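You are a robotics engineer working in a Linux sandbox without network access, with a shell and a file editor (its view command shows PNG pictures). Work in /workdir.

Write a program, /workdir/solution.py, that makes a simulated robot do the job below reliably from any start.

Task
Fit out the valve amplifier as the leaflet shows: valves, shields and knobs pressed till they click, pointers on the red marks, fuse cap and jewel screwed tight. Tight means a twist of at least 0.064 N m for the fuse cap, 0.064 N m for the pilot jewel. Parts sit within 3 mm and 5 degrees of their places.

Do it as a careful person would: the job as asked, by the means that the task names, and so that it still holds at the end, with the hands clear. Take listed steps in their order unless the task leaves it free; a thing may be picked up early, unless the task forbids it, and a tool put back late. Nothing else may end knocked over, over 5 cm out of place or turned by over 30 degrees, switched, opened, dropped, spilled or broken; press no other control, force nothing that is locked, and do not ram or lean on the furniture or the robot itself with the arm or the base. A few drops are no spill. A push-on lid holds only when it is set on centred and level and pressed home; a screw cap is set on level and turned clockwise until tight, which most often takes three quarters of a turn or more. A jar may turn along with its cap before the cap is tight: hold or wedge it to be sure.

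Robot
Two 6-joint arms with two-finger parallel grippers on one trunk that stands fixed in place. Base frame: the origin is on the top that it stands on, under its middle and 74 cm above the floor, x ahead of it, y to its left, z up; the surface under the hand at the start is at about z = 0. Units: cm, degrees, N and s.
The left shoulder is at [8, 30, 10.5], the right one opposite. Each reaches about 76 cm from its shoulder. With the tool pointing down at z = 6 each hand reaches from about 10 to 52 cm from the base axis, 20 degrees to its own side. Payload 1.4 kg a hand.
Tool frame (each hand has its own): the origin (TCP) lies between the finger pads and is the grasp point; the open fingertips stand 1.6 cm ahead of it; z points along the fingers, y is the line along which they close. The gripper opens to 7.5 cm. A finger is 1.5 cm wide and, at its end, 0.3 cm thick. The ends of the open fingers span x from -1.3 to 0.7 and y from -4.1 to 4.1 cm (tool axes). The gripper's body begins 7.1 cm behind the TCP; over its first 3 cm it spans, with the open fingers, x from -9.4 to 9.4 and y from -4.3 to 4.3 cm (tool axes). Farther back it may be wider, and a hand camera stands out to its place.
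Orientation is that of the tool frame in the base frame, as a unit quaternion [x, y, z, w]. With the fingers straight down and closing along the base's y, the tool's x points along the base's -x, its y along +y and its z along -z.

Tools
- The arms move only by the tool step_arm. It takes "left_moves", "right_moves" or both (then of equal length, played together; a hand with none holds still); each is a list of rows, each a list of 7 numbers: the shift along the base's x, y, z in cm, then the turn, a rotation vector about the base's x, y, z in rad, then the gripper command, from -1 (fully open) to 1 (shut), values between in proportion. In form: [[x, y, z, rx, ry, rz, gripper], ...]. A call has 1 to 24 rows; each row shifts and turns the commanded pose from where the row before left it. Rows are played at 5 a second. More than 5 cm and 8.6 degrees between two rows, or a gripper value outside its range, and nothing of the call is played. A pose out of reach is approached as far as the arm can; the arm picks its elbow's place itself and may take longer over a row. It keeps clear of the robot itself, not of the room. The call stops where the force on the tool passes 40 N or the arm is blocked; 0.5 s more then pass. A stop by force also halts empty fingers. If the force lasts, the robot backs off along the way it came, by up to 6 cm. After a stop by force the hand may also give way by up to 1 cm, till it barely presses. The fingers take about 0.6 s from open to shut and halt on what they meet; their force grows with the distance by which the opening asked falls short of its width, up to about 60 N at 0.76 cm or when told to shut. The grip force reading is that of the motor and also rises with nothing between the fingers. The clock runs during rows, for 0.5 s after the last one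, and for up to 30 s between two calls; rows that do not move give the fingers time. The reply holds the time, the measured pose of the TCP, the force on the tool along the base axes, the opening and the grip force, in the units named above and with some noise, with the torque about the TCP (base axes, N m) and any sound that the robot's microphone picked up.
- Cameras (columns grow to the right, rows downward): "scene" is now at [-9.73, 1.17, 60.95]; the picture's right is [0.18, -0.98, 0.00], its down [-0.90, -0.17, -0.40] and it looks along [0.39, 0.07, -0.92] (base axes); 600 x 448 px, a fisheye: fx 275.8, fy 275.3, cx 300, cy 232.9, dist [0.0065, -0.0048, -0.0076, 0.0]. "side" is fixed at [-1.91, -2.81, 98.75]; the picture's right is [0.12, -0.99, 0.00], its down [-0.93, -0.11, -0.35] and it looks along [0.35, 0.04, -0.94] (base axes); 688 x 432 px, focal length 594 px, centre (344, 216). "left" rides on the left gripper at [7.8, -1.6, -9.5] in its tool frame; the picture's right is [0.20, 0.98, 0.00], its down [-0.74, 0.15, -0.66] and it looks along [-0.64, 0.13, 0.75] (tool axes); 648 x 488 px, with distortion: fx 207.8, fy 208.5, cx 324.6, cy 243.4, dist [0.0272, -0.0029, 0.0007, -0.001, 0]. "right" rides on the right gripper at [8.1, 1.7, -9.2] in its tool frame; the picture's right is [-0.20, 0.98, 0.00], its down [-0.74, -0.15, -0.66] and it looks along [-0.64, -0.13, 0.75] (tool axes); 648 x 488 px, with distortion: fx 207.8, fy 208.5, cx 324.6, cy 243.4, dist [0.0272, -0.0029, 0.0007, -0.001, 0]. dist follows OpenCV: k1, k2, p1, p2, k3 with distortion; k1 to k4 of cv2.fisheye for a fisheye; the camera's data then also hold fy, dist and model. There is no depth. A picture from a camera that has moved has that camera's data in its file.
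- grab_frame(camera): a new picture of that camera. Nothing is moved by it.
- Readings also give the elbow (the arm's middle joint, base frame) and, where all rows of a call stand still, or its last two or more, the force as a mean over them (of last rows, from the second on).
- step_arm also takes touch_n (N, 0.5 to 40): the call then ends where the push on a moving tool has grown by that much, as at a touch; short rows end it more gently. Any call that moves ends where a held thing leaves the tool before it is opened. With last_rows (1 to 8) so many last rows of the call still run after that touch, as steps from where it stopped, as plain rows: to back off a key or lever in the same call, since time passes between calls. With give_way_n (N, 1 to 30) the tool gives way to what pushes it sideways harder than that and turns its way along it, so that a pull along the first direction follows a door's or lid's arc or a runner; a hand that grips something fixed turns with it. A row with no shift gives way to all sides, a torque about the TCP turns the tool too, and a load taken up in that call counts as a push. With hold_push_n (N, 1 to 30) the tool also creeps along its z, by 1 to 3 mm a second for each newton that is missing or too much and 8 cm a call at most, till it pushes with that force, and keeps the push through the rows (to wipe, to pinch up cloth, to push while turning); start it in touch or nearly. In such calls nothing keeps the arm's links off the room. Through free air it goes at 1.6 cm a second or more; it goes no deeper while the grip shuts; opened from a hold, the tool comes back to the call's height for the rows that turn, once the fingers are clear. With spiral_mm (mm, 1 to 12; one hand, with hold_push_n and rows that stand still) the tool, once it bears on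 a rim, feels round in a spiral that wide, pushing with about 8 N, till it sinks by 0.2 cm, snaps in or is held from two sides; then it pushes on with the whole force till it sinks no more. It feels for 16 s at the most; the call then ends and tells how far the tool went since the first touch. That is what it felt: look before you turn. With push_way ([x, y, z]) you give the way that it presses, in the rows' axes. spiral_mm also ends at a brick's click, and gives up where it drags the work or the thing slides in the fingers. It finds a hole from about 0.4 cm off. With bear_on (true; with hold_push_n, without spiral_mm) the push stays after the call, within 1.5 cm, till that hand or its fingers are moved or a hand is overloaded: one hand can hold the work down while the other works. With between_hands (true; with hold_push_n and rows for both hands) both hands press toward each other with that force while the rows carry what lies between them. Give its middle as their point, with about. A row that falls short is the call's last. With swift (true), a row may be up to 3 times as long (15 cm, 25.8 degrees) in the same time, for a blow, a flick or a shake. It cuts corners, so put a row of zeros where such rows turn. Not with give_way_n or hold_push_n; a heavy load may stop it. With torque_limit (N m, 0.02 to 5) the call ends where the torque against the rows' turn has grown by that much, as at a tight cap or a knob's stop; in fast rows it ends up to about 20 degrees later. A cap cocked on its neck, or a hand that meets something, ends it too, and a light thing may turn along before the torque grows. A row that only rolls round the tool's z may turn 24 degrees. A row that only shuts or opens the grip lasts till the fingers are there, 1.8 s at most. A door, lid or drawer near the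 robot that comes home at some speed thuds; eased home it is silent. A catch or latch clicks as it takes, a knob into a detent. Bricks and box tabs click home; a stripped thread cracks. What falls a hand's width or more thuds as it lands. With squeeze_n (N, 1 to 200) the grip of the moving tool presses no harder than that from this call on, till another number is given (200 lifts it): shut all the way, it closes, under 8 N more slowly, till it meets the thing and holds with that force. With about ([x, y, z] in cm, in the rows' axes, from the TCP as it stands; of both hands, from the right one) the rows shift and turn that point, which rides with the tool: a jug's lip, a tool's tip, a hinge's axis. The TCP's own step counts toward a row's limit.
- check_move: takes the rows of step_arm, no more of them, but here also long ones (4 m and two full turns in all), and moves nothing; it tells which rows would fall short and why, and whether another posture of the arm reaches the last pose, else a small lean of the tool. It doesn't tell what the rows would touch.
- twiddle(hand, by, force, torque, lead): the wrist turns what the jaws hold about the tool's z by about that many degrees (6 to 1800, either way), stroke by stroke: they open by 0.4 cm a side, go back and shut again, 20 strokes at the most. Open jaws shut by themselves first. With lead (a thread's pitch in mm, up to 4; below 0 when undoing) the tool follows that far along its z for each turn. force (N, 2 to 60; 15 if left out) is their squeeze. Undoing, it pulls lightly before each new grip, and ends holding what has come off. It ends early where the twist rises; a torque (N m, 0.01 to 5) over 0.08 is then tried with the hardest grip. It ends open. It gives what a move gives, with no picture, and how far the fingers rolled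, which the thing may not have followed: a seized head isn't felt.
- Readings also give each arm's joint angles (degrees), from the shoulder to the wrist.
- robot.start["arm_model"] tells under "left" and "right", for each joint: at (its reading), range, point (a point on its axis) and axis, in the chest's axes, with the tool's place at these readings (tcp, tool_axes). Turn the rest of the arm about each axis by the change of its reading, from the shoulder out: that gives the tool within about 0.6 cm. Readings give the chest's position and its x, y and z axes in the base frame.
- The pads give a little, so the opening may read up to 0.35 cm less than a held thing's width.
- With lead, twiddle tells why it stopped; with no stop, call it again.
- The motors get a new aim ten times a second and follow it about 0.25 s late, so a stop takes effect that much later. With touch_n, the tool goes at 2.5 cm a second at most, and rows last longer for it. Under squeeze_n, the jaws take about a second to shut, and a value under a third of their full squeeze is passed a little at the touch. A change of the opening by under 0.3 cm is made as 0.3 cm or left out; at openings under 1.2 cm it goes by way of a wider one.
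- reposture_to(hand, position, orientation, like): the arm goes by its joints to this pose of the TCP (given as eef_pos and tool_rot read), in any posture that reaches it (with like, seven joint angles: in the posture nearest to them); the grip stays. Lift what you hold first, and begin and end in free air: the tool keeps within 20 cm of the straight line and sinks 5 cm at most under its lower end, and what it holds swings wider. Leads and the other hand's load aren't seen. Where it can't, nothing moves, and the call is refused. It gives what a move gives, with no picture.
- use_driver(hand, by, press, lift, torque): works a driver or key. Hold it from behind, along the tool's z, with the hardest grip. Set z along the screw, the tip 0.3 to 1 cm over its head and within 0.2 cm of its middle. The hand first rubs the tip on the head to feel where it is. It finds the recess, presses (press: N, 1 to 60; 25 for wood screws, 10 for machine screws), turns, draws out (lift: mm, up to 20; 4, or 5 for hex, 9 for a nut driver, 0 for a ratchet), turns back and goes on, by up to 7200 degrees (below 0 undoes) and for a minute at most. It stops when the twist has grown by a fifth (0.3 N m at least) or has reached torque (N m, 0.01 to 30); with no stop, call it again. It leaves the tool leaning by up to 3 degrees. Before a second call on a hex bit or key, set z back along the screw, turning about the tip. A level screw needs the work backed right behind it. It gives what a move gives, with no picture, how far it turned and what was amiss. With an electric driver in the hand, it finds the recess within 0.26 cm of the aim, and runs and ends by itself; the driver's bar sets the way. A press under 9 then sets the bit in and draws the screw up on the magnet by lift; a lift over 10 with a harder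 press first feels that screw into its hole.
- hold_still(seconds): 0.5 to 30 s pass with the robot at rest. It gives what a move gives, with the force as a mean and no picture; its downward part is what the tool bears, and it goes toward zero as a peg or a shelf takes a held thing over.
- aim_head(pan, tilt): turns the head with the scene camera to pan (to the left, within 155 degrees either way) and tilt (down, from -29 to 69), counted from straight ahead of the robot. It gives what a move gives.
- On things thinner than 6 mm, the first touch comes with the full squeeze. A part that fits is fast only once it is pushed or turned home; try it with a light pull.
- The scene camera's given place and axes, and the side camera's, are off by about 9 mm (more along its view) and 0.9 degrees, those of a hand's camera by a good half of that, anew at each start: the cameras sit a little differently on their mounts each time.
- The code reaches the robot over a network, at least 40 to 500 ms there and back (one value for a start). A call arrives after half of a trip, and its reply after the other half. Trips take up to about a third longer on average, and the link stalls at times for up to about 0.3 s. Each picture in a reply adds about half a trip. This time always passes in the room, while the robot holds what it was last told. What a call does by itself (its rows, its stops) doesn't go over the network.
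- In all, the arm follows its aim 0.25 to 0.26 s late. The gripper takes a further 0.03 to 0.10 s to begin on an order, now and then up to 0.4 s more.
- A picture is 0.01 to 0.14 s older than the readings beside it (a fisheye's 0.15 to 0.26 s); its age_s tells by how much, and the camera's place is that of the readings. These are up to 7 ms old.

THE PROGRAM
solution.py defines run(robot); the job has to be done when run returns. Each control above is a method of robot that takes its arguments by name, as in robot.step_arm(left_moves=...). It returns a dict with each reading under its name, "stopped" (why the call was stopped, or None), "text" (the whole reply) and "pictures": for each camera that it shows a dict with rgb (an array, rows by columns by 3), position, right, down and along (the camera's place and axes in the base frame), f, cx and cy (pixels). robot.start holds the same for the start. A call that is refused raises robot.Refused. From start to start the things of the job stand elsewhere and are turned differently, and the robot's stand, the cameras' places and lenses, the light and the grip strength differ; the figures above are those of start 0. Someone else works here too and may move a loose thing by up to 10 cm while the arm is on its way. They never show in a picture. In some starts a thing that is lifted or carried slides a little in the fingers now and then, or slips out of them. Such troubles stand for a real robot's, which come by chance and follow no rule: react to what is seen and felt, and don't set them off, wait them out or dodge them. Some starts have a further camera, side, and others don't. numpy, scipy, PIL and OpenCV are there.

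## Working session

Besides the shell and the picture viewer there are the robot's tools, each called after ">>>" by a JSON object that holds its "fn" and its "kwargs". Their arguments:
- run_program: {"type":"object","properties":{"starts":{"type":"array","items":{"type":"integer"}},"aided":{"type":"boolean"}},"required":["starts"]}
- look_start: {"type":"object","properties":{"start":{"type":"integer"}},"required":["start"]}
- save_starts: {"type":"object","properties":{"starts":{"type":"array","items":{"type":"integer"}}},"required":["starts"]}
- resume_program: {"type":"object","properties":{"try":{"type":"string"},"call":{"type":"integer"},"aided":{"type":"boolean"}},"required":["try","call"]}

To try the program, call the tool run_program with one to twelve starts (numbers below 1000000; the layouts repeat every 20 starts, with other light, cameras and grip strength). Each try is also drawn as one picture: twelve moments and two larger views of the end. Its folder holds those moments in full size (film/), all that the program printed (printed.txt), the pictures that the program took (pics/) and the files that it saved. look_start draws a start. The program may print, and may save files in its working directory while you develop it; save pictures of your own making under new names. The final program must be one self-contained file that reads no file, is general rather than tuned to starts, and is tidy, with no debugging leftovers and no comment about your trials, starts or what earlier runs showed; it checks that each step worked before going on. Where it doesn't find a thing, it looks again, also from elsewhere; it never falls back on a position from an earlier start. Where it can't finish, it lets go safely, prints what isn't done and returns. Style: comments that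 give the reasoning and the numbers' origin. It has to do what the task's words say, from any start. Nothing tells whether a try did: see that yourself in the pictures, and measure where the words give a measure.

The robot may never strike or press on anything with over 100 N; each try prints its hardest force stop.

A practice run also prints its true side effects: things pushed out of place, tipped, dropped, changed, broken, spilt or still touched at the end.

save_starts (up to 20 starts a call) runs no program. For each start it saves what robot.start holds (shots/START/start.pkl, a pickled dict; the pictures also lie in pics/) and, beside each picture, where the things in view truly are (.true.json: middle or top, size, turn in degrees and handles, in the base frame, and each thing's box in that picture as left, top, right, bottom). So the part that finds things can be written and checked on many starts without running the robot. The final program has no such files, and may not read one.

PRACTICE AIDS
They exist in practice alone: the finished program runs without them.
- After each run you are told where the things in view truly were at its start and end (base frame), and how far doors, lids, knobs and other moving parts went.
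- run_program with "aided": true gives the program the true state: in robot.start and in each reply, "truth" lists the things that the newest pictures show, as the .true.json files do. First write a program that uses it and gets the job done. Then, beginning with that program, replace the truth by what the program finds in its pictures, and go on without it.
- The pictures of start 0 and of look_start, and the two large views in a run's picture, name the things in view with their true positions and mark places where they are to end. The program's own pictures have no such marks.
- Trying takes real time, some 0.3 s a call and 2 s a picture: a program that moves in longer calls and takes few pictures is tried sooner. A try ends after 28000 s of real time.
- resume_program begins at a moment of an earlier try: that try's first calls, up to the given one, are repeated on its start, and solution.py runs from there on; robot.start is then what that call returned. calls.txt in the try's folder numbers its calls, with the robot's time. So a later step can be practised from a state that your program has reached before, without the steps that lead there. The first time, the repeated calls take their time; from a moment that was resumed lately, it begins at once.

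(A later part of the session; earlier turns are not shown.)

```bash
cd /workdir && cat dev/p1_core.py dev/p2_panel.py
```

```text
import base64
import contextlib
import dataclasses
import functools
import itertools
import re
import zlib

import cv2
import numpy as np
from scipy.spatial.transform import Rotation

# ---------------------------------------------------------------------------------------------
# Poses are 4 x 4 matrices, lengths are in cm. The chassis frame has its origin in the middle of
# the panel, x toward the transformers, y to the left and z up.
# ---------------------------------------------------------------------------------------------

UP = np.array([0.0, 0.0, 1.0])
PANEL_HEIGHT = 6.52                  # over the table; the chassis stands on the job board
TABLE_Z, MAT_Z, RACK_Z = -PANEL_HEIGHT, -5.4, -3.7  # table, board's mat and racks' top, from the panel


class Failed(Exception):
    """A step didn't work; the text tells what is amiss."""


def unit(v):
    return v / (np.linalg.norm(v, axis=-1, keepdims=True) + 1e-12)


def turn(vector):
    return cv2.Rodrigues(np.asarray(vector, float))[0]


def turn_of(rotation):
    return Rotation.from_matrix(rotation[:3, :3]).as_rotvec()


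def yaw(degrees):
    return turn(UP * np.radians(degrees))


def wrap(degrees):
    return (degrees + 180) % 360 - 180


def pose(place, rotation=np.eye(3)):
    result = np.eye(4)
    result[:3, :3], result[:3, 3] = rotation, place
    return result


def inverse(frame):
    return pose(-frame[:3, 3] @ frame[:3, :3], frame[:3, :3].T)


def carry(frame, points):
    return np.asarray(points, float) @ frame[:3, :3].T + frame[:3, 3]


def nudged(frame, step):
    """The frame shifted by step[:3] and turned about its own origin by step[3:], in outer axes."""
    return pose(frame[:3, 3] + step[:3], turn(step[3:]) @ frame[:3, :3])


def step_between(first, second):
    return np.r_[second[:3, 3] - first[:3, 3], turn_of(second[:3, :3] @ first[:3, :3].T)]


def raised(frame, height):
    return pose(frame[:3, 3] + UP * height, frame[:3, :3])


def pointing(tilt, heading):
    """Tool axes with the fingers `tilt` degrees off straight down, toward `heading`, jaws level."""
    return yaw(heading) @ turn([0, -np.radians(tilt), 0]) @ np.diag([-1.0, 1.0, -1.0])


class Arm:
    """Kinematics from robot.start["arm_model"], in degrees. Its third joint is a dummy."""

    JOINTS = [0, 1, 3, 4, 5, 6]

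    def __init__(self, start, side):
        model, chest = start["arm_model"][side], np.array(start["chest position"])
        self.at = np.array(model["at"])[self.JOINTS]
        self.low, self.high = np.array(model["range"])[self.JOINTS].T
        self.points = np.array(model["point"])[self.JOINTS] + chest
        self.axes = unit(np.array(model["axis"])[self.JOINTS])
        axes = Rotation.from_matrix(np.array(model["tool_axes"]).T).as_matrix()
        self.tool = pose(np.array(model["tcp"]) + chest, axes)
        self.foot = self.points[0]

    def chain(self, joints):
        """The tool's pose, and a point on each joint's axis with its direction."""
        frame, points, axes = np.eye(4), [], []
        for point, axis, angle in zip(self.points, self.axes, np.radians(joints - self.at)):
            points.append(frame[:3, :3] @ point + frame[:3, 3])
            axes.append(frame[:3, :3] @ axis)
            rotation = turn(axis * angle)
            frame = frame @ pose(point - rotation @ point, rotation)
        return frame @ self.tool, np.array(points), np.array(axes)

    def forward(self, joints):
        return self.chain(joints)[0]

    def jacobian(self, joints, at):
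        """Shift (cm) of the point `at` and turn (rad), for one radian of each joint."""
        _, points, axes = self.chain(joints)
        return np.vstack([np.cross(axes, at - points).T, axes.T])

    def solve(self, goal, joints):
        """Joint angles for a pose, or None. A radian counts as 20 cm, about the hand's length."""
        weight = np.array([1, 1, 1, 20, 20, 20.0])
        joints = np.array(joints, float)
        for _ in range(25):
            frame, points, axes = self.chain(joints)
            error = step_between(frame, goal) * weight
            if np.abs(error).max() < 2e-3:
                return joints
            slope = np.vstack([np.cross(axes, frame[:3, 3] - points).T, axes.T * 20])
            change = np.linalg.solve(slope.T @ slope + 0.02 * np.eye(6), slope.T @ error)
            joints += np.degrees(change) * min(1, 0.5 / np.abs(change).max())
        return None

    def room(self, joints):
        """Degrees to the nearest joint limit; the stretched elbow (at about 15) counts as one."""
        if joints is None:
            return -90.0
        return min((joints - self.low).min(), (self.high - joints).min(), joints[2] - 22)

    def weight_torques(self, joints):
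        """Rough torque (N m) of the links' weight on each joint: it only shapes the sag."""
        frame, points, axes = self.chain(joints)
        middles = [(points[1] + points[2]) / 2, (points[2] + points[3]) / 2,
                   frame[:3, 3] - 11 * frame[:3, 2]]
        newtons = [15, 10, 12]
        return np.array([sum(newtons[k] * np.cross(middles[k] - points[j], -UP) @ axes[j] / 100
                             for k in range(max(min(j, 3) - 1, 0), 3)) for j in range(6)])


class View:
    """A picture with its lens. The camera (x right, y down) is said to be at `given` in the base
    frame; `frame` is where it truly is in the chassis frame, once that is known."""

    def __init__(self, picture):
        self.rgb = np.asarray(picture["rgb"], np.float32)
        self.focal = np.array([picture["f"], picture.get("fy", picture["f"])], float)
        self.centre = np.array([picture["cx"], picture["cy"]], float)
        self.dist = np.array(picture.get("dist", np.zeros(5)), float)
        self.fisheye = picture.get("model") == "fisheye"
        axes = np.array([picture["right"], picture["down"], picture["along"]], float).T
        self.given = pose(picture["position"], Rotation.from_matrix(axes).as_matrix())
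        self.frame = self.given
        self.marks = 0  # how many marks of the panel's print placed this view
        self.fingers = []  # tool pose and opening of each hand that may hide things
        self.fields = {}

    def pixels(self, points, frame=None):
        frame = self.frame if frame is None else frame
        local = (np.asarray(points, float) - frame[:3, 3]) @ frame[:3, :3]
        if self.fisheye:
            radius = np.hypot(local[..., 0], local[..., 1]) + 1e-9
            angle = np.arctan2(radius, local[..., 2])
            bent = angle * np.polyval(np.r_[self.dist[::-1], 1], angle ** 2)
            return local[..., :2] * (bent / radius)[..., None] * self.focal + self.centre
        k1, k2, p1, p2, k3 = self.dist
        depth = np.maximum(local[..., 2], 1e-3)
        x, y = local[..., 0] / depth, local[..., 1] / depth
        r2 = np.minimum(x * x + y * y, 5)  # beyond the picture's corners the polynomial folds back
        gain = 1 + r2 * (k1 + r2 * (k2 + r2 * k3))
        bent = np.stack([x * gain + 2 * p1 * x * y + p2 * (r2 + 2 * x * x),
                         y * gain + p1 * (r2 + 2 * y * y) + 2 * p2 * x * y], -1)
        return bent * self.focal + self.centre

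    def pixel_slopes(self, points, frame):
        """Pixels, and how they move with a small step (see nudged) of the camera."""
        pixels = self.pixels(points, frame)
        moved = [self.pixels(points, nudged(frame, step)) for step in 1e-5 * np.eye(6)]
        return pixels, (np.stack(moved, -1) - pixels[..., None]) / 1e-5

    def inside(self, pixels, margin=2):
        size = np.array(self.rgb.shape[1::-1]) - 1
        return ((pixels > margin) & (pixels < size - margin)).all(-1)

    def sample(self, pixels, image=None, how=cv2.INTER_CUBIC):
        """The picture (or an image of its size) at an array of pixels with two leading axes."""
        where = np.clip(pixels, -10, 5000).astype(np.float32)
        image = self.rgb if image is None else image
        return cv2.remap(image, where, None, how, borderMode=cv2.BORDER_REPLICATE)

    def edge_field(self, blur):
        """Toward the brighter side at each pixel, in the colour that changes most there.

        The length is near 1 on a clear edge and near 0 where only grain (about 3 grey levels)
        changes the picture, so that a glare counts no more than any other edge.
        """
        if blur not in self.fields:
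            smooth = cv2.GaussianBlur(self.rgb, (0, 0), blur)
            slopes = np.stack(np.gradient(smooth, axis=(1, 0)), -1)
            strongest = (slopes ** 2).sum(-1).argmax(-1)
            slope = np.take_along_axis(slopes, strongest[..., None, None], 2)[:, :, 0]
            floor = (1.6 + 0.018 * smooth.mean(-1, keepdims=True)) / (blur + 0.3)
            self.fields[blur] = slope / np.sqrt((slope ** 2).sum(-1, keepdims=True) + floor ** 2)
        return self.fields[blur]


def level_grid(x_range, y_range, z, per_cm):
    """Points of a level plane as a map seen from the robot: rows toward -x, columns toward -y."""
    xs = x_range[1] - (np.arange(round((x_range[1] - x_range[0]) * per_cm)) + 0.5) / per_cm
    ys = y_range[1] - (np.arange(round((y_range[1] - y_range[0]) * per_cm)) + 0.5) / per_cm
    return np.stack(np.broadcast_arrays(xs[:, None], ys[None, :], z), -1)


# ---------------------------------------------------------------------------------------------
# The arms' readings are millimetres and degrees off, so the hand cameras are placed by the
# lettering and dials on the panel, and each such fix teaches a model of the arms' errors.
# ---------------------------------------------------------------------------------------------

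# The panel's print from x = 3 to -8 and y = 15 to -15 cm: 16 pixels a cm, 2 bits of ink a pixel.
PRINT_PER_CM = 16
PRINT = np.frombuffer(zlib.decompress(base64.b64decode("""
@PRINT@
""")), np.uint8)
PRINT = (PRINT[:, None] >> np.array([6, 4, 2, 0]) & 3).reshape(176, 480).astype(np.float32) / 3

# Marks on the print as (x, y, half height, half width). Whole words can be told apart from afar;
# small pieces stay usable where a finger or a part hides their neighbours.
ROWS_Y = (5.8, 0.0, -5.8)
WORDS = ([(2.3, 5.8, 0.4, 1.95), (-4.17, 12.2, 0.5, 1.8), (-4.17, -12.2, 0.5, 1.3),
          (-6.8, 11.85, 0.6, 2.8), (-6.8, -11.95, 0.5, 1.9)]
         + [(2.3, y, 0.4, 1.2) for y in ROWS_Y[1:]]
         + [(-7.55, y, 0.38, 1.35) for y in ROWS_Y]
         + [(-0.4, y + 2.3, 0.45, 0.55) for y in ROWS_Y]
         + [(-3.5, y, 0.8, 1.25) for y in ROWS_Y])
PIECES = ([(2.3, y, 0.4, 0.7) for y in (7.0, 5.8, 4.6, 0.55, -0.55, -5.25, -6.35)]
          + [(-4.17, y, 0.45, 0.9) for y in (13.0, 11.3, -12.2)]
          + [(-6.8, y, 0.55, 0.95) for y in (13.6, 11.85, 10.1, -11.1, -12.8)]
          + [(-7.55, y + side, 0.38, 0.7) for y in ROWS_Y for side in (-0.6, 0.6)]
          + [(-0.4, y + 2.3, 0.42, 0.5) for y in ROWS_Y]
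          + [(-3.3, y, 0.65, 0.4) for y in ROWS_Y]
          + [(x, y + side * dy, 0.35, 0.4) for y in ROWS_Y for side in (-1, 1)
             for x, dy in ((-3.87, 0.83), (-4.47, 1.43), (-5.3, 1.65), (-6.13, 1.43))])


def peak_offset(before, at, after):
    """Where a parabola through three samples has its top, counted from the middle one."""
    return 0.5 * (before - after) / np.minimum(before - 2 * at + after, -1e-9)


def match_print(view, camera, marks, reach, peaks):
    """Looks for marks within `reach` cm of where the camera (in the chassis frame) would see them.

    Gives the marks' numbers, their points on the panel and the pixels where they were found.
    """
    scale, pad = PRINT_PER_CM, int(reach * PRINT_PER_CM) + 1
    edge = (pad + 8) / scale
    grid = level_grid((-8 - edge, 3 + edge), (-15 - edge, 15 + edge), 0, scale)
    pixels = view.pixels(grid, camera)
    green = cv2.GaussianBlur(view.sample(pixels, view.rgb[..., 1].copy()), (0, 0), 0.6)
    # Ink is the share of light missing against the paper nearby, so shadows drop out.
    paper = cv2.morphologyEx(cv2.GaussianBlur(green, (0, 0), 0.8), cv2.MORPH_CLOSE, np.ones((9, 9)))
    ink = np.clip(1 - (green + 4) / (paper + 4), -0.1, 1)
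    sheet = cv2.copyMakeBorder(PRINT, *[pad + 8] * 4, cv2.BORDER_CONSTANT)
    taps = np.stack(np.meshgrid(np.arange(-6, 7), np.arange(-6, 7), indexing="ij"), -1)
    found = []
    for number, (x, y, high, wide) in enumerate(marks):
        row, col = int((3 + edge - x) * scale), int((15 + edge - y) * scale)
        high, wide = int(high * scale), int(wide * scale)
        slope = np.stack([pixels[row + 1, col], pixels[row, col + 1]], 1) - pixels[row, col, :, None]
        coarsest = np.linalg.svd(slope, compute_uv=False)[1] * scale  # pixels a cm
        if not view.inside(pixels[row, col], 4) or coarsest < 2.5:
            continue
        # Blur the print as the camera does: by about 0.7 of its pixels.
        blur = np.exp(-0.5 * np.sum((taps @ slope.T) ** 2, -1) / 0.7 ** 2).astype(np.float32)
        patch = sheet[row - high - 6:row + high + 7, col - wide - 6:col + wide + 7]
        patch = cv2.filter2D(patch, -1, blur / blur.sum())[6:-6, 6:-6]
        area = ink[row - high - pad:row + high + pad + 1, col - wide - pad:col + wide + pad + 1]
        score = cv2.matchTemplate(area, patch, cv2.TM_CCOEFF_NORMED)
        for _ in range(peaks):
            v, u = np.unravel_index(score.argmax(), score.shape)
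            if score[v, u] < (0.5 if peaks > 1 else 0.68):
                break
            contrast = area[v:v + 2 * high + 1, u:u + 2 * wide + 1].std() / patch.std()
            if 0 < min(u, v) and max(u, v) < 2 * pad and 0.25 < contrast < 2:
                shift = np.array([v + peak_offset(*score[v - 1:v + 2, u]) - pad,
                                  u + peak_offset(*score[v, u - 1:u + 2]) - pad, 0]) / scale
                found.append((number, grid[row, col], view.pixels(grid[row, col] - shift, camera)))
            score[max(v - 5, 0):v + 6, max(u - 8, 0):u + 9] = 0
    return [np.array(column) for column in zip(*found)] if found else [np.zeros(0)] * 3


class Calibration:
    """A Kalman filter over both arms' errors and the chassis' place.

    For each arm: joint offsets (rad), sag (rad per N m), the camera's seat on the hand (cm and
    rad, tool axes) and a rest that holds only near the present pose (cm and rad, base axes).
    """

    OFFSET, SAG, SEAT, REST = (slice(6 * k, 6 * k + 6) for k in range(4))
    FIRST = {"left": 0, "right": 24}
    CHASSIS = slice(48, 51)
    REST_SPREAD = np.r_[[0.15] * 3, np.radians([0.35] * 3)]

    def __init__(self, arms, seats):
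        self.arms, self.seats = arms, seats
        # The spreads follow the task's figures: 2 to 6 degrees at the tool, 5 mm at the camera.
        spread = np.r_[np.radians([1, 1.5, 1.5, 2, 2, 2]), np.radians([0.1, 0.3, 0.3, 0.5, 0.5, 0.1]),
                       [0.5] * 3, np.radians([0.6] * 3), self.REST_SPREAD]
        self.state = np.zeros(51)
        self.cover = np.diag(np.r_[spread, spread, 0, 0, 0] ** 2)
        self.last_seen = {}

    def set_chassis(self, x, y, degrees, spread):
        self.state[self.CHASSIS] = x, y, np.radians(degrees)
        self.cover[self.CHASSIS, :] = self.cover[:, self.CHASSIS] = 0
        self.cover[self.CHASSIS, self.CHASSIS] = np.diag([spread, spread, spread / 25]) ** 2

    def located(self):
        """Whether a hand camera has seen the chassis; the head alone may be 4 cm off."""
        return self.cover[48, 48] < 1.5 ** 2

    def chassis(self, state=None):
        x, y, angle = (self.state if state is None else state)[self.CHASSIS]
        return pose([x, y, PANEL_HEIGHT], turn(UP * angle))

    def kept(self, side, read):
        """The share of the rest that still holds: it fades over some 8 cm or 25 degrees."""
        step = step_between(self.last_seen.get(side, read), read)
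        return np.exp(-np.linalg.norm(step[:3]) / 8 - np.linalg.norm(step[3:]) / 0.45)

    def tool(self, side, read, joints, state=None):
        """The tool's true pose in the chassis frame for a reading."""
        own = (self.state if state is None else state)[self.FIRST[side]:]
        arm = self.arms[side]
        error = own[self.OFFSET] + own[self.SAG] * arm.weight_torques(joints)
        true = arm.forward(joints + np.degrees(error)) @ inverse(arm.forward(joints)) @ read
        return inverse(self.chassis(state)) @ nudged(true, own[self.REST] * self.kept(side, read))

    def seat(self, side, state=None):
        """The camera's true pose in the tool frame."""
        own = (self.state if state is None else state)[self.FIRST[side]:]
        return nudged(self.seats[side], own[self.SEAT])

    def camera(self, side, read, joints, state):
        """The camera's pose in the chassis frame, and its step for a change of the state."""
        chassis = self.chassis(state)
        tool = chassis @ self.tool(side, read, joints, state)
        camera, arm = tool @ self.seat(side, state), self.arms[side]
        slope = np.zeros((6, 51))
        own = slope[:, self.FIRST[side]:]
        own[:, self.OFFSET] = arm.jacobian(joints, camera[:3, 3])
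        own[:, self.SAG] = own[:, self.OFFSET] * arm.weight_torques(joints)
        own[:, self.SEAT] = np.kron(np.eye(2), tool[:3, :3])
        own[:, self.REST] = np.eye(6)
        own[:3, 21:24] = np.cross(np.eye(3), camera[:3, 3] - tool[:3, 3]).T
        slope[:2, 48:50] = -np.eye(2)
        slope[:, 50] = -np.r_[np.cross(UP, camera[:3, 3] - chassis[:3, 3]), UP]
        return inverse(chassis) @ camera, np.kron(np.eye(2), chassis[:3, :3].T) @ slope

    def updated(self, model, seen, noise, state):
        """State and covariance after pixels `seen`; model(state) gives pixels and their slopes."""
        for lenience in (8, 4, 2, 2):
            pixels, slope = model(state)
            miss = np.linalg.norm(seen - pixels, axis=1)
            spread = np.repeat(noise ** 2 + (miss / lenience) ** 2 + (miss > 6 * lenience * noise) * 1e4, 2)
            slope = slope.reshape(-1, 51)
            gain = np.linalg.solve(slope @ self.cover @ slope.T + np.diag(spread), slope @ self.cover).T
            state = self.state + gain @ ((seen - pixels).ravel() + slope @ (state - self.state))
        cover = self.cover - gain @ slope @ self.cover
        return state, (cover + cover.T) / 2

    def place(self, view, side, joints):
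        """Sets the view's true pose, from the panel's print as far as it is in sight."""
        read = view.given @ inverse(self.seats[side])
        rest = np.arange(51)[self.FIRST[side]:][self.REST]
        fade = np.ones(51)
        fade[rest] = 0.9 * self.kept(side, read)
        self.state, self.cover = self.state * fade, self.cover * np.outer(fade, fade)
        self.cover[rest, rest] += (1 - fade[rest] ** 2) * self.REST_SPREAD ** 2
        self.cover[self.CHASSIS, self.CHASSIS] += np.diag([0.01, 0.01, 0.0004]) ** 2
        self.last_seen[side] = read

        def model(points):
            def predict(state):
                camera, slope = self.camera(side, read, joints, state)
                pixels, moves = view.pixel_slopes(points, camera)
                return pixels, moves @ slope
            return predict

        state = self.guess_from_words(view, model, self.camera(side, read, joints, self.state)[0])
        for reach in (0.4, 0.25):
            _, points, seen = match_print(view, self.camera(side, read, joints, state)[0], PIECES, reach, 1)
            if len(points) < 4:
                view.marks = 0
                break
            state, cover = self.updated(model(points), seen, 0.25, state)
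            view.marks = int((np.linalg.norm(model(points)(state)[0] - seen, axis=1) < 0.8).sum())
        if view.marks >= max(4, 0.6 * len(points)):
            self.state, self.cover = state, cover
        else:
            view.marks = 0
        view.frame = self.camera(side, read, joints, self.state)[0]
        return view

    def learn_fingertips(self, side, views):
        """Ties the camera to the grip, from views with fully open jaws before changing ground.

        Only the fingers are dark in all of them, so the brightest of each pixel outlines them.
        """
        bright = np.max([cv2.GaussianBlur(view.rgb.mean(2), (0, 0), 0.5) for view in views], 0)
        tips = np.array([[0.6, -3.88, 1.6], [0.6, 3.88, 1.6]])  # the corners toward the camera
        along, across = np.meshgrid(np.arange(-35, 22, 0.2), np.arange(-30, 30, 0.2), indexing="ij")
        seen = []
        for tip in tips:
            end, root = views[0].pixels([tip, tip - [0.6, 0, 3]], self.seat(side))
            way = unit(end - root)
            normal = way[::-1] * [1, -1]
            grey = views[0].sample(end + along[..., None] * way + across[..., None] * normal, bright)
            labels = cv2.connectedComponents(np.uint8(grey < np.percentile(grey, [3, 60]).mean()))[1]
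            finger = labels == np.bincount(labels[0], labels[0] > 0).argmax()
            last = along[finger].max()
            seen.append(end + way * last + normal * across[finger & (along > last - 2)].mean())

        def predict(state):
            pixels, moves = views[0].pixel_slopes(tips, self.seat(side, state))
            slope = np.zeros((2, 2, 51))
            slope[..., self.FIRST[side]:][..., self.SEAT] = moves
            return pixels, slope

        if np.abs(predict(self.state)[0] - seen).max() > 12:
            return False
        self.state, self.cover = self.updated(predict, np.array(seen), 0.4, self.state)
        return True

    def guess_from_words(self, view, model, camera):
        """A first state: the one that three whole words suggest and most others agree with."""
        numbers, points, seen = match_print(view, camera, WORDS, 3.5 if self.located() else 6.5, 2)
        if len(set(numbers)) < 3:
            return self.state
        pixels, slope = model(points)(self.state)
        flat, miss = slope.reshape(-1, 51), (seen - pixels).ravel()
        joint = flat @ self.cover @ flat.T
        best, best_state = 3.0, self.state
        for trio in itertools.combinations(range(len(points)), 3):
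            if len(set(numbers[list(trio)])) < 3:
                continue
            rows = (2 * np.array(trio)[:, None] + [0, 1]).ravel()
            pull = np.linalg.solve(joint[np.ix_(rows, rows)] + 0.7 * np.eye(6), miss[rows])
            left = np.linalg.norm((miss - joint[:, rows] @ pull).reshape(-1, 2), axis=1)
            score = np.exp(-(left / 3) ** 2).sum() - pull @ miss[rows] / 40
            if score > best:
                best, best_state = score, self.state + self.cover @ flat[rows].T @ pull
        return best_state
```

```bash
cd /workdir && cat dev/p3_parts.py
```

```text
# ---------------------------------------------------------------------------------------------
# The parts, and finding them by their edges
# ---------------------------------------------------------------------------------------------

DARK, ANY, LIGHT = 1, 0, -1  # the shade inside an edge, which runs anticlockwise round that inside


def sides(shade, low, high):
    """Both outlines of a round piece from (radius, z) to (radius, z), as rows of an edge table.

    A row holds a point, the edge's direction there and its shade; x is toward the camera. From
    about eight radii away the outline lies 83 degrees round from the front.
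    """
    low, high = np.array(low), np.array(high)
    count = max(3, round(np.linalg.norm(high - low) / 0.4))
    rows = []
    for share in (np.arange(count) + 0.5) / count:
        (radius, z), (outward, upward) = low + share * (high - low), unit(high - low)
        for way in (1, -1):
            out = yaw(83 * way)[:, 0]
            rows.append([*(radius * out + z * UP), *(way * (outward * out + upward * UP)), shade])
    return rows


def arc(shade, radius, z, first=-70, last=70):
    """A piece of a ring, in degrees from the front."""
    count = max(6, round(np.radians(last - first) * radius / 0.3))
    turns = [yaw(angle) for angle in np.linspace(first, last, count)]
    return [[*(radius * axes[:, 0] + z * UP), *axes[:, 1], shade] for axes in turns]


def strip(shade, z, *corners, pitch=0.22):
    """Straight level edges from corner to corner; these turn with the part, not with the camera."""
    rows = []
    for first, second in itertools.pairwise(np.array(corners, float)):
        count = max(2, round(np.linalg.norm(second - first) / pitch))
        rows += [[*(first + (k + 0.5) / count * (second - first)), z, *unit(second - first), 0, shade]
                 for k in range(count)]
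    return rows


class Shape:
    """The edges that a part shows, in its own frame: z up its axis from its lowest point."""

    def __init__(self, rings, dome=None, strips=()):
        self.rings, self.strips = np.reshape(rings, (-1, 7)), np.reshape(strips, (-1, 7))
        self.dome = dome  # (shade, radius, height, z of its widest ring)
        self.size = len(self.rings) + len(self.strips) + 12 * bool(dome)

    def edges(self, eyes):
        """Points, directions and shades as seen from each of the eyes (in the part's frame)."""
        table = np.repeat(self.rings[None], len(eyes), 0)
        distance = np.hypot(eyes[:, :1], eyes[:, 1:2])
        if self.dome:
            shade, radius, height, z = self.dome
            rise = np.arctan2((eyes[:, 2:] - z) / height, distance / radius)
            back, up, angle = -radius * np.sin(rise), height * np.cos(rise), np.linspace(0.15, 2.99, 12)
            sin, cos = np.sin(angle), np.cos(angle)
            rows = np.broadcast_arrays(back * sin, radius * cos, z + up * sin,
                                       back * cos, -radius * sin, up * cos, shade)
            table = np.concatenate([table, np.stack(rows, -1)], 1)
        cos, sin = eyes[:, :1] / distance, eyes[:, 1:2] / distance
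        for x, y in ((0, 1), (3, 4)):
            table[..., x], table[..., y] = (cos * table[..., x] - sin * table[..., y],
                                            sin * table[..., x] + cos * table[..., y])
        table = np.concatenate([table, np.repeat(self.strips[None], len(eyes), 0)], 1)
        return table[..., :3], table[..., 3:6], table[0, :, 6]

    def outline(self, view, frames, hide):
        """The edges of the part at several poses: points, pixels, outward normals, shades, and
        whether each is in sight; hide(points, view) tells which aren't."""
        back = frames[:, :3, :3].transpose(0, 2, 1)
        eyes = ((view.frame[:3, 3] - frames[:, None, :3, 3]) @ frames[:, :3, :3])[:, 0]
        points, ways, shades = self.edges(eyes)
        points = points @ back + frames[:, None, :3, 3]
        pixels = view.pixels(points)
        along = unit(view.pixels(points + 0.01 * ways @ back) - pixels)
        return points, pixels, along[..., ::-1] * [-1, 1], shades, view.inside(pixels, 4) & ~hide(points, view)

    def evidence(self, view, frames, hide, blur):
        """For each pose: how many of its edge points the picture bears out, and how many it shows."""
        sums = []
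        for first in range(0, len(frames), 2000):
            _, pixels, normals, shades, shown = self.outline(view, frames[first:first + 2000], hide)
            field = view.sample(pixels, view.edge_field(blur), cv2.INTER_LINEAR)
            sums.append([(edge_agreement(field, normals, shades) * shown).sum(1), shown.sum(1)])
        return np.hstack(sums)

    def score(self, views, frames, hide, blur=0.7):
        """How well the pictures' edges agree with each pose: 0 by chance, near 1 at best."""
        agreed, shown = sum(self.evidence(view, frames, hide, blur) for view in views)
        return agreed / np.maximum(shown, 0.4 * self.size * len(views))

    def fit(self, views, frame, expected, cover, hide):
        """The pose near `frame` that puts the edges on the pictures' edges.

        `cover` is the covariance of the step (see nudged) from the `expected` pose.
        """
        offsets = np.arange(-12, 13) / 4
        for width in (1.6, 1.2, 0.9, 0.7, 0.7):
            normal = np.linalg.inv(cover)
            pull = normal @ step_between(frame, expected)
            for view in views:
                points, pixels, normals, shades, shown = self.outline(view, frame[None], hide)
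                points, pixels, normals = points[0], pixels[0], normals[0]
                across = pixels[:, None] + offsets[:, None] * normals[:, None]
                profile = np.mean([view.sample(across + aside * normals[:, None, ::-1] * [-1, 1])
                                   for aside in (-1, 0, 1)], 0)
                rise = profile[:, 4:] - profile[:, :-4]
                rise = np.where(shades[:, None, None], np.maximum(rise * shades[:, None, None], 0), rise)
                strength = np.linalg.norm(rise, axis=-1)
                peaks = (strength[:, 1:-1] >= strength[:, :-2]) & (strength[:, 1:-1] > strength[:, 2:])
                appeal = peaks * np.sqrt(strength[:, 1:-1]) * np.exp(-0.5 * (offsets[3:-3] / width) ** 2)
                miss = offsets[3:-3][appeal.argmax(1)]
                field = view.sample((pixels + miss[:, None] * normals)[None], view.edge_field(0.7))[0]
                weight = np.clip(edge_agreement(field, normals, shades), 0, 1) * peaks.any(1)
                # Neighbours share their errors, so a point counts as good to 0.7 pixels only.
                weight *= shown[0] / (1 + (miss / width) ** 2) ** 2 / 0.7 ** 2
                moved = [carry(nudged(frame, step) @ inverse(frame), points) for step in 1e-4 * np.eye(6)]
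                slope = ((view.pixels(moved) - pixels) * normals).sum(-1).T / 1e-4
                normal = normal + slope.T @ (weight[:, None] * slope)
                pull = pull + slope.T @ (weight * miss)
            frame = nudged(frame, np.linalg.solve(normal, pull))
        return frame


def edge_agreement(field, normals, shades):
    across = (field * normals).sum(-1)
    fitting = np.where(across * shades >= 0, across ** 2, 0)
    return fitting - ((field ** 2).sum(-1) - across ** 2)


def finger_flare(z):
    """The x of a finger's edge away from the camera; the other edge is straight, at x = 0.75."""
    return np.interp(-z, [-1.6, 0, 2, 5.3], [-0.6, -2.1, -4.2, -9.4])


def behind_fingers(points, eye, tool, width):
    """Which points a finger hides from the eye, with 1.5 mm to spare."""
    points, eye = carry(inverse(tool), points), carry(inverse(tool), eye)
    hidden = np.zeros(points.shape[:-1], bool)
    for y in (width / 2 + np.array([0.15, 0.5])) * [[1], [-1]]:
        for face in y:
            share = (face - points[..., 1]) / (eye[1] - points[..., 1] + 1e-9)
            x, _, z = np.moveaxis(points + share[..., None] * (eye - points), -1, 0)
            hidden |= (share > 0) & (share < 1) & (z < 1.75) & (x < 0.9) & (x > finger_flare(z) - 0.15)
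    return hidden


def below(z):
    return lambda points, view: points[..., 2] < z


def heading_of(frame):
    return np.degrees(np.arctan2(frame[1, 0], frame[0, 0]))


def standing(place, z, heading):
    return pose([place[0], place[1], z], yaw(heading))


def upright(points, degrees=0):
    """Poses at an array of points."""
    frames = np.tile(pose(np.zeros(3), yaw(degrees)), (points.size // 3, 1, 1))
    frames[:, :3, 3] = points.reshape(-1, 3)
    return frames


def octal_shape(base, length):
    """A big valve: dark base, light mica disc, glass, and the dark mirror under its top."""
    return Shape(sides(DARK, (1.57, 1.2), (1.64, base)) + arc(DARK, 1.55, 1.12) + arc(ANY, 1.34, base + 0.62)
                 + sides(ANY, (1.5, base + 0.5), (1.5, length - 1.3)) + arc(ANY, 1.32, length - 1.46),
                 dome=(ANY, 1.38, 0.8, length - 1.15))


@dataclasses.dataclass(eq=False)
class Kind:
    """A kind of part. Heights count from its foot, or for the foot itself from the panel."""

    name: str
    shape: Shape
    radius: float
    length: float
    width: float    # the jaws' opening when they hold it
    squeeze: float  # N
    tips: float     # how high the fingertips end on it
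    ahead: float    # how far ahead of the TCP the pads take it
    rim: float      # the foot's height where it first meets its seat,
    entered: float  # below which it has gone in,
    home: float     # and where it ends
    racked: bool = False
    ground: float = MAT_Z  # its foot's height where it waits

    def grip(self, tilt):
        """The tool's pose on the part, whose x is the way that the hand heads."""
        axes = pointing(tilt, 0)
        over_tips = -axes[2, 2] * (1.6 - self.ahead) + 0.6 * abs(axes[2, 0])
        return pose(UP * (self.tips + over_tips) - axes[:, 2] * self.ahead, axes)

    def opening(self):
        return round(self.width + (0.9 if self is KNOB else 1.7), 1)

    def hull(self):
        ring = [self.radius * yaw(angle)[:, 0] for angle in range(0, 360, 60)]
        return np.vstack([ring + UP * z for z in np.linspace(0, self.length, 4)])


RECTIFIER = Kind("rectifier valve", octal_shape(3.5, 7.8), 1.65, 7.8, 3.0, 45, 3.75, 0, 1.2, 1.18, 0.08, True, -4.82)
POWER = Kind("power valve", octal_shape(3.0, 9.2), 1.65, 9.2, 3.0, 45, 3.6, 0, 1.2, 1.18, 0.08, True, -4.82)
PREAMP = Kind("preamp valve", Shape(
    sides(ANY, (1.05, 1.0), (1.05, 4.4)) + sides(DARK, (0.57, 1.5), (0.57, 3.1)) + sides(DARK, (0.89, 3.7), (0.89, 4.1))
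    + arc(DARK, 0.55, 1.4, -50, 50) + arc(ANY, 0.88, 3.82) + arc(ANY, 0.86, 1.24), dome=(ANY, 0.93, 0.7, 4.15)),
    1.05, 5.3, 2.0, 45, 2.2, 0.2, 0.8, 0.9, 0.13, True)
SHIELD = Kind("valve shield", Shape(
    sides(ANY, (1.51, 0.1), (1.51, 5.6)) + arc(ANY, 1.5, 0) + arc(ANY, 1.4, 5.84, 105, 255)
    + arc(ANY, 1.42, 5.85) + arc(DARK, 0.48, 5.85, 0, 320)),
    1.5, 5.85, 2.9, 45, 2.8, 0, 5.3, 1.0, 0)
FUSE = Kind("fuse", Shape(
    sides(ANY, (0.3, 0.1), (0.3, 2.5)) + sides(DARK, (0.3, 2.5), (0.3, 3.1)) + arc(ANY, 0.28, 0)
    + arc(ANY, 0.28, 3.19, 105, 255) + arc(ANY, 0.28, 3.19) + arc(DARK, 0.42, 1.72, -110, 110)),  # its hole
    0.3, 3.2, 0.55, 15, 2.15, 1.1, 1.7, 0.5, 0, True)
CAP = Kind("fuse cap", Shape(
    sides(DARK, (1.04, 0.05), (1.04, 2.5)) + arc(DARK, 1.03, 0) + arc(DARK, 0.95, 2.68, 105, 255) + arc(ANY, 0.9, 2.68)),
    1.05, 2.7, 2.0, 20, 1.1, 0.8, 3.2, 1.4, 0.93)
JEWEL = Kind("pilot jewel", Shape(
    arc(DARK, 1.02, 1.16, -85, 85) + arc(ANY, 1.03, -0.04) + sides(ANY, (1.05, 0.1), (1.05, 1.1)),
    dome=(DARK, 0.81, 0.83, 1.12)),
    1.05, 1.9, 2.0, 20, 0.25, 1.1, 1.4, 0.72, 0.33)
KNOB = Kind("pointer knob", Shape(
    sides(DARK, (1.12, 0.05), (1.12, 1.1)) + arc(DARK, 1.12, 0),
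    strips=strip(LIGHT, 2.15, (0.35, -0.09), (1.7, -0.09)) + strip(LIGHT, 2.15, (1.7, 0.09), (0.35, 0.09))
    + strip(ANY, 2.15, (1.5, 0.12), (0.6, 0.47), (-1.28, 0.47), (-1.28, -0.47), (0.6, -0.47), (1.5, -0.12))),
    1.15, 2.2, 0.9, 55, 1.4, 1.2, 1.33, 1.15, 0.28)

# From the head: the light panel, the transformers' feet on it, and the foot of the dark front.
CHASSIS = Shape([], strips=(
    strip(LIGHT, 0, (2, 16), (-8.5, 16), (-8.5, -16), (2, -16), pitch=1) + strip(LIGHT, 0, (8.5, -8.5), (8.5, 8.5), pitch=1)
    + strip(DARK, 0, (2.3, 14.8), (2.3, 9.2), pitch=1) + strip(DARK, 0, (2.3, -9.2), (2.3, -14.8), pitch=1)
    + strip(DARK, MAT_Z, (-8.5, 16), (-8.5, -16), pitch=1.5)))


@dataclasses.dataclass(eq=False)
class Part:
    kind: Kind
    frame: np.ndarray  # of its foot, where it was last seen standing
    score: float = 1.0  # how surely it was seen


def redness(views, point):
    """From 0 on grey to 1 on a deep red, in the view where the point is the reddest."""
    colours = np.array([view.sample(view.pixels(point)[None, None])[0, 0] for view in views])
    return np.clip(3 * (colours[:, 0] - 2 * colours[:, 1]) / (colours[:, 0] + 20), 0, 1).max()


def find_standing(views, kind, grid, hide):
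    """The six likeliest parts of a kind on a level grid of 2.5 mm.

    Away from the panel's print each view is a few millimetres off, so each may shift the part.
    """
    shape, frames = Shape(kind.shape.rings, kind.shape.dome), upright(grid)  # the round edges first
    agreed = shown = 0
    for view in views:
        sums = shape.evidence(view, frames, hide, 1.0).reshape(2, *grid.shape[:2])
        agreed, shown = agreed + cv2.dilate(sums[0], np.ones((3, 3))), shown + sums[1]
    scores, parts = agreed / np.maximum(shown, 0.5 * shape.size * len(views)), []
    turns = np.arange(0, 360, 8) if kind is KNOB else [0]
    for _ in range(6):
        x, y, z = peak = grid[np.unravel_index(scores.argmax(), scores.shape)]
        scores[np.linalg.norm(grid - peak, axis=-1) < 1.5] = -1
        near = level_grid((x - 0.5, x + 0.5), (y - 0.5, y + 0.5), z, 8).reshape(-1, 3)
        frames = np.vstack([upright(near, degrees) for degrees in turns])
        sums = np.array([kind.shape.evidence(view, frames, hide, 0.7) for view in views])
        sums = sums.reshape(len(views), 2, len(turns), len(near))
        best = sums[:, 0].max(-1).sum(0).argmax()
        agreed, shown = sums[:, 0, best], sums[:, 1, best].mean(-1)
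        place = np.average(near[agreed.argmax(-1)], 0, np.maximum(agreed.max(-1), 0.01))
        score = agreed.max(-1).sum() / max(shown.sum(), 0.5 * kind.shape.size * len(views))
        if kind is JEWEL:  # its few edges fit many a round thing, but nothing else is so red
            score += 0.4 * redness(views, place + UP * 1.5) - 0.2
        parts.append(Part(kind, standing(place, z, turns[best]), score))
    return parts
```

```bash
cd /workdir && cat dev/p4_motion.py
```

```text
# ---------------------------------------------------------------------------------------------
# Moving a hand
# ---------------------------------------------------------------------------------------------

WIDE_OPEN = 7.5
STIFFNESS = np.array([80, 80, 80, 10, 10, 10.0])  # N m/rad: force reading against joint lag


@functools.cache
def hand_points(width):
    """Points on the fingers, the palm and the camera, in the tool frame."""
    points = []
    for z in (1.6, 0.8, 0, -1, -2, -3, -4.3, -5.3, -7):
        thick = np.interp(-z, [-1.6, 0, 7], [0.3, 0.45, 2.0])
        for x in np.linspace(0.75, finger_flare(z), 3 + int(-finger_flare(z) / 1.3)):
            points += [[x, side * (width / 2 + out), z] for side in (-1, 1) for out in (0, thick)]
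    points += [[x, y, z] for x in (-9.4, -6, -3, 0, 3.5) for y in (-5, -2.5, 0, 2.5, 5) for z in (-7.1, -11)]
    points += [[x, y, z] for x, z in ((7.8, -8.3), (6, -10), (10, -10.5)) for y in (-3.2, 0, 3.2)]
    return np.array(points)


class Obstacles:
    """What a hand must keep clear of, in the chassis frame: fixed blocks and upright posts."""

    # (middle x, middle y, half length, half width, top): the body, the two transformers, and the
    # leaflet with the shelves behind.
    BLOCKS = np.array([[0, 0, 8.5, 16, 0], [5.3, 12, 3.1, 2.9, 5.2], [5.3, -12, 3.1, 2.9, 5.2],
                       [26, 0, 10, 60, 8]])

    def __init__(self):
        self.posts = {}  # (x, y, radius, top) of each loose part and each seat

    def table(self, skip):
        return np.reshape([post for key, post in self.posts.items() if key not in skip], (-1, 4))

    def gap(self, points, skip=()):
        """The least distance from the points to anything; below 0 where one is inside."""
        points, posts = points[:, None], self.table(skip)
        aside = np.hstack([(np.abs(points[..., :2] - self.BLOCKS[:, :2]) - self.BLOCKS[:, 2:4]).max(-1),
                           np.linalg.norm(points[..., :2] - posts[:, :2], axis=-1) - posts[:, 2]])
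        above = points[..., 2] - np.r_[self.BLOCKS[:, 4], posts[:, 3]]
        inside = np.minimum(np.maximum(aside, above), 0)
        return (np.hypot(np.maximum(aside, 0), np.maximum(above, 0)) + inside).min()

    def hide(self, points, eye, skip=()):
        """Which points a post or a transformer hides from the eye."""
        hidden = np.zeros(points.shape[:-1], bool)
        ray = eye - points
        run = np.linalg.norm(ray[..., :2], axis=-1)
        for x, y, radius, top in [*self.table(skip), *self.BLOCKS[1:3, [0, 1, 2, 4]]]:
            to_post = [x, y] - points[..., :2]
            along = (to_post * ray[..., :2]).sum(-1) / run
            half_chord = radius ** 2 - (to_post ** 2).sum(-1) + along ** 2
            entry = np.maximum(along - np.sqrt(np.abs(half_chord)), 0)
            hidden |= (half_chord > 0) & (along > 0) & (points[..., 2] + ray[..., 2] * entry / run < top)
        return hidden


class Hand:
    """One arm. Goals are true poses of the tool in the chassis frame; `command` and `read` are in
    the base frame, as the motors count."""

    def __init__(self, robot, side, calibration, obstacles):
        self.robot, self.side, self.calibration, self.obstacles = robot, side, calibration, obstacles
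        self.sign = 1 if side == "left" else -1
        self.arm = calibration.arms[side]
        self.other = self.stopped = None
        self.opening = WIDE_OPEN
        self.part, self.held = None, None  # what the jaws hold, and its pose in the tool frame
        self.grasped, self.belief = None, None  # that pose at the grasp, and how it may have slipped
        self.lead = np.zeros(6)  # degrees by which the joints are sent past their goal
        self.keep_off = 6.5  # cm from its own foot's axis; nearer, the robot holds the hand back
        self.clicks = 0  # how many have been heard in this hand's calls
        self.note(robot.start)
        self.command = self.read

    def note(self, reply):
        side = self.side
        self.read = pose(reply[side + "_eef_pos"], Rotation.from_quat(reply[side + "_tool_rot"]).as_matrix())
        self.angles = [float(angle) for angle in reply[side + "_joint angles"]]
        coarse = np.array(self.angles)[Arm.JOINTS]
        fine = self.arm.solve(self.read, coarse)
        self.joints = coarse if fine is None else fine
        self.width = reply[side + "_gripper_width"]

    def call(self, control, **arguments):
        try:
            reply = control(**arguments)
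        except self.robot.Refused as refusal:
            raise Failed(f"the robot refused a call: {refusal}") from None
        self.clicks += bool(re.search("heard:.*(snap|click)", reply["text"]))
        return reply

    def step(self, rows, **options):
        reply = self.call(self.robot.step_arm, **{self.side + "_moves": rows}, **options)
        self.note(reply)
        self.other.note(reply)
        self.stopped = reply["stopped"] or ("out of reach" if "out of reach" in reply["text"] else None)

    def relax(self):
        """Commands the pose that the tool has: after a stop or a search the robot has changed
        the command by an unknown amount, and only reposture_to takes an absolute one."""
        self.command = self.read
        quaternion = Rotation.from_matrix(self.read[:3, :3]).as_quat()
        self.note(self.call(self.robot.reposture_to, hand=self.side, position=self.read[:3, 3].tolist(),
                            orientation=quaternion.tolist(), like=self.angles))

    def has_lost_part(self):
        return self.part is not None and self.width < 0.5 * self.part.kind.width

    def true(self):
        return self.calibration.tool(self.side, self.read, self.joints)

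    def joints_for(self, goal, near=None):
        """The joint readings at which the tool truly is at the goal, or None."""
        read, joints = self.calibration.chassis() @ goal, self.joints if near is None else near
        for _ in range(3):
            joints = self.arm.solve(read, joints)
            if joints is None:
                return None
            read = read @ inverse(self.calibration.tool(self.side, read, joints)) @ goal
        return self.arm.solve(read, joints)

    def outward(self, place):
        """The heading from the arm's foot to a place."""
        way = place - carry(inverse(self.calibration.chassis()), self.arm.foot)
        return np.degrees(np.arctan2(way[1], way[0]))

    def need_joints(self, goal):
        joints = self.joints_for(goal)
        if self.arm.room(joints) < 0:
            raise Failed(f"the {self.side} arm can't reach {goal[:3, 3].round(1)}")
        return joints

    def look(self):
        picture = self.call(self.robot.grab_frame, camera=self.side)["pictures"][self.side]
        view = self.calibration.place(View(picture), self.side, self.joints)
        self.read = view.given @ inverse(self.calibration.seats[self.side])
        view.fingers = [(hand.true(), hand.width) for hand in (self, self.other)]
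        return view

    def jaws(self):
        return float(np.clip(1 - 2 * self.opening / WIDE_OPEN, -1, 1))

    def play(self, poses, **options):
        """Commands the poses one a row. True if all were played as asked."""
        rows = []
        for before, after in itertools.pairwise([self.command, *poses]):
            step = step_between(before, after)
            count = int(max(np.linalg.norm(step[:3]) / 4.5, np.linalg.norm(step[3:]) / 0.14)) + 1
            rows += [[*map(float, step / count), self.jaws()]] * count
        for first in range(0, len(rows), 24):
            chunk = rows[first:first + 24]
            self.step(chunk, **options)
            for row in chunk:
                self.command = nudged(self.command, np.array(row[:6]))
            if self.stopped:
                self.relax()
            if self.has_lost_part():
                raise Failed(f"the {self.part.kind.name} slipped out of the fingers")
            if self.stopped:
                return False
        return True

    def play_joints(self, path, **options):
        low, high = self.arm.low + 0.3, self.arm.high - 0.3
        poses = [self.arm.forward(np.clip(joints + self.lead, low, high)) for joints in path]
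        return self.play(poses, **options)

    def move(self, path):
        if not self.play_joints(path):
            self.keep_off += 0.5 * (self.stopped == "out of reach")
            raise Failed(f"the {self.side} arm was stopped: {self.stopped}")

    def grip(self, opening, squeeze=None):
        self.opening = opening
        self.play([self.command] * 3, **({} if squeeze is None else {"squeeze_n": squeeze}))

    def slide(self, goal, pace=0.6):
        """A straight move at `pace` cm a row."""
        start = self.arm.forward(self.arm.solve(self.command, self.joints) - self.lead)
        step = step_between(start, self.arm.forward(self.need_joints(goal)))
        count = int(max(np.linalg.norm(step[:3]), 20 * np.linalg.norm(step[3:])) / pace) + 1
        path = [self.joints]
        for share in np.linspace(0, 1, count + 1)[1:]:
            joints = self.arm.solve(nudged(start, step * share), path[-1])
            path.append(path[-1] if joints is None else joints)
        self.move(path[1:] + path[-1:])

    def settle(self, goal, within, tries=4):
        """Comes to rest at the goal in free air, `within` so many cm sideways, ready to go on down.

        Friction holds each joint about half a degree (3 mm at the tool) behind its command, and
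        it sticks on small corrections. So the joints back off by more than twice that and come in
        again the way that they will go on, led by what was missing the time before.
        """
        wanted = self.need_joints(goal)
        way = wanted - self.need_joints(raised(goal, 1.2))
        back = np.where(way < 0, -1, 1) * np.maximum(np.abs(way), 1.8)
        tip = self.arm.forward(wanted) @ (np.eye(4) if self.held is None else self.held)
        for _ in range(tries):
            self.move(wanted - np.outer([1, 1, 0.7, 0.4, 0.15, 0, 0], back))
            lag = wanted - self.joints
            miss = self.arm.jacobian(wanted, tip[:3, 3])[:3] @ np.radians(lag)
            if np.linalg.norm(miss * [1, 1, 0.5]) < within:
                break
            self.lead = np.clip(self.lead + 0.8 * lag, -2.5, 2.5)
        else:
            self.lead -= 0.8 * lag  # a lead that wasn't played would jerk the next move

    def press(self, goal, forces):
        """Keeps the tool at the goal while the held part is pressed down, one force (N) a row.

        The wrist is eight times softer than the arm, so a command straight below would fold it
        and push sideways; each joint is led by just the torque that it has to bear.
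        """
        joints = self.need_joints(goal)
        tip = (self.arm.forward(joints) @ self.held)[:3, 3]
        per_newton = np.degrees(self.arm.jacobian(joints, tip)[:3].T @ -UP / 100 / STIFFNESS)
        return self.play_joints(joints + np.outer(forces, per_newton))

    def feel_in(self):
        """Lets the robot feel round in a spiral of 3 mm, where the held part bears on a rim."""
        self.step([[0.0] * 6 + [self.jaws()]], hold_push_n=4, spiral_mm=3, push_way=[0, 0, -1])
        self.relax()

    def outline(self, joints):
        """Balls (x, y, z, radius) round the forearm, the wrist and the hand, against the other arm."""
        tool, points, _ = self.arm.chain(joints)
        balls = [[*p, 4.5] for p in np.linspace(points[2], points[3], 5)] + [[*points[4], 5], [*points[5], 5]]
        hand = ((0, 0, -8.5, 6.5), (-6, 0, -7.5, 5.5), (8, 0, -10, 3.5), (-1.5, 0, -3, 5), (0, 0, 0, 4))
        return np.array(balls + [[*carry(tool, ball[:3]), ball[3]] for ball in hand])

    def apart(self, joints, others=None):
        """The gap to the other arm, where it is or at the joint angles `others`."""
        mine = self.outline(joints)
        theirs = self.other.outline(self.other.joints if others is None else others)
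        return (np.linalg.norm(mine[:, None, :3] - theirs[:, :3], axis=-1) - mine[:, 3:] - theirs[:, 3]).min()

    def gap(self, points, skip=()):
        """The least distance from points of this hand to the obstacles and to its own foot."""
        from_foot = carry(self.calibration.chassis(), points) - self.arm.foot * [1, 1, 0]
        from_foot[:, 2] = np.maximum(from_foot[:, 2] - 10.5, 0)  # up to the shoulder
        return min(self.obstacles.gap(points, skip), np.linalg.norm(from_foot, axis=1).min() - self.keep_off)

    def clearance(self, joints, skip=()):
        """The gap round the hand and its load on a journey; the racks' top counts as the floor."""
        tool = self.calibration.tool(self.side, self.arm.forward(joints), joints)
        points = carry(tool, hand_points(round(max(self.width, self.opening), 1)))
        if self.part:
            points = np.vstack([points, carry(tool @ self.held, self.part.kind.hull())])
        return min(self.gap(points, skip), points[:, 2].min() - RACK_Z)

    def path_through(self, stations):
        """Rows of joint angles through the stations, about 1.8 cm or 6 degrees apart."""
        path = []
        for first, second in itertools.pairwise(stations):
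            step = step_between(self.arm.forward(first), self.arm.forward(second))
            count = int(max(np.linalg.norm(step[:3]) / 1.8, np.abs(second - first).max() / 6)) + 1
            path += list(np.linspace(first, second, count + 1)[1:]) + [second]
        return path

    def lifted(self, joints, height, back):
        """Joints for the tool higher up and nearer; it leans forward as far as the wrist needs."""
        tool = self.arm.forward(joints)
        out = (tool[:3, 3] - self.arm.foot) * [1, 1, 0]
        outward = unit(out)
        back = min(back, np.linalg.norm(out) - 22)  # any nearer, the camera meets the shoulder
        for lean in np.radians([0, 8, 16, 24, 32, 45]):
            step = np.r_[UP * height - outward * back, np.cross(outward, UP) * lean]
            found = self.arm.solve(nudged(tool, step), joints)
            if self.arm.room(found) > 1.5:
                return found
        return None

    def way_to(self, end, skip):
        """The lowest arch to these joints that keeps 1.5 cm clear, or as much as its ends do."""
        start = self.joints
        ends = [(self.arm.forward(joints)[:3, 3], self.clearance(joints, skip)) for joints in (start, end)]
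        apart = min(2.0, self.apart(start), self.apart(end))

        def shortfall(joints):
            place = self.arm.forward(joints)[:3, 3]
            wanted = min([1.5] + [0.8 * gap + 0.1 * np.linalg.norm(place - at) for at, gap in ends])
            return max(wanted - self.clearance(joints, skip), apart - self.apart(joints) - 0.5)

        best, best_path = 0.5, None
        lowest = min(at[2] for at, _ in ends)
        for over, back in [(None, 0), *itertools.product((2, 4, 6, 9, 12, 16, 20), (0, 4, 9))]:
            stations = [start, end]
            if over:
                stations[1:1] = [self.lifted(joints, max(lowest + over - at[2], 1), back)
                                 for joints, (at, _) in zip((start, end), ends)]
            if any(joints is None for joints in stations):
                continue
            path, worst = self.path_through(stations), 0
            for joints in path:
                worst = max(worst, shortfall(joints))
                if worst >= best:
                    break
            if worst < best:
                best, best_path = worst, path
            if best <= 0:
                break
        return best_path

    def travel(self, goal, skip=(), make_room=True):
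        """Goes to the goal through free air; the other hand steps back if it is in the way."""
        end = self.need_joints(goal)
        path = self.way_to(end, skip) if self.apart(end) > 2 or not make_room else None
        if path is None and make_room:
            self.other.step_back()
            path = self.way_to(end, skip)
        if path is None:
            raise Failed(f"the {self.side} arm has no clear way to {goal[:3, 3].round(1)}")
        self.move(path)

    def aimed(self, place, tilt, heading):
        """A pose for the left hand, mirrored for the right; tilted more and turned less as needed."""
        for more in (0, 8, 16, 24, 32):
            goal = pose(np.multiply(place, [1, self.sign, 1]), pointing(tilt + more, self.sign * heading * (1 - more / 40)))
            if self.arm.room(self.joints_for(goal)) > 3:
                break
        return goal

    def step_back(self):
        self.travel(self.aimed([-1, 26, 9], 25, 0), make_room=False)
```

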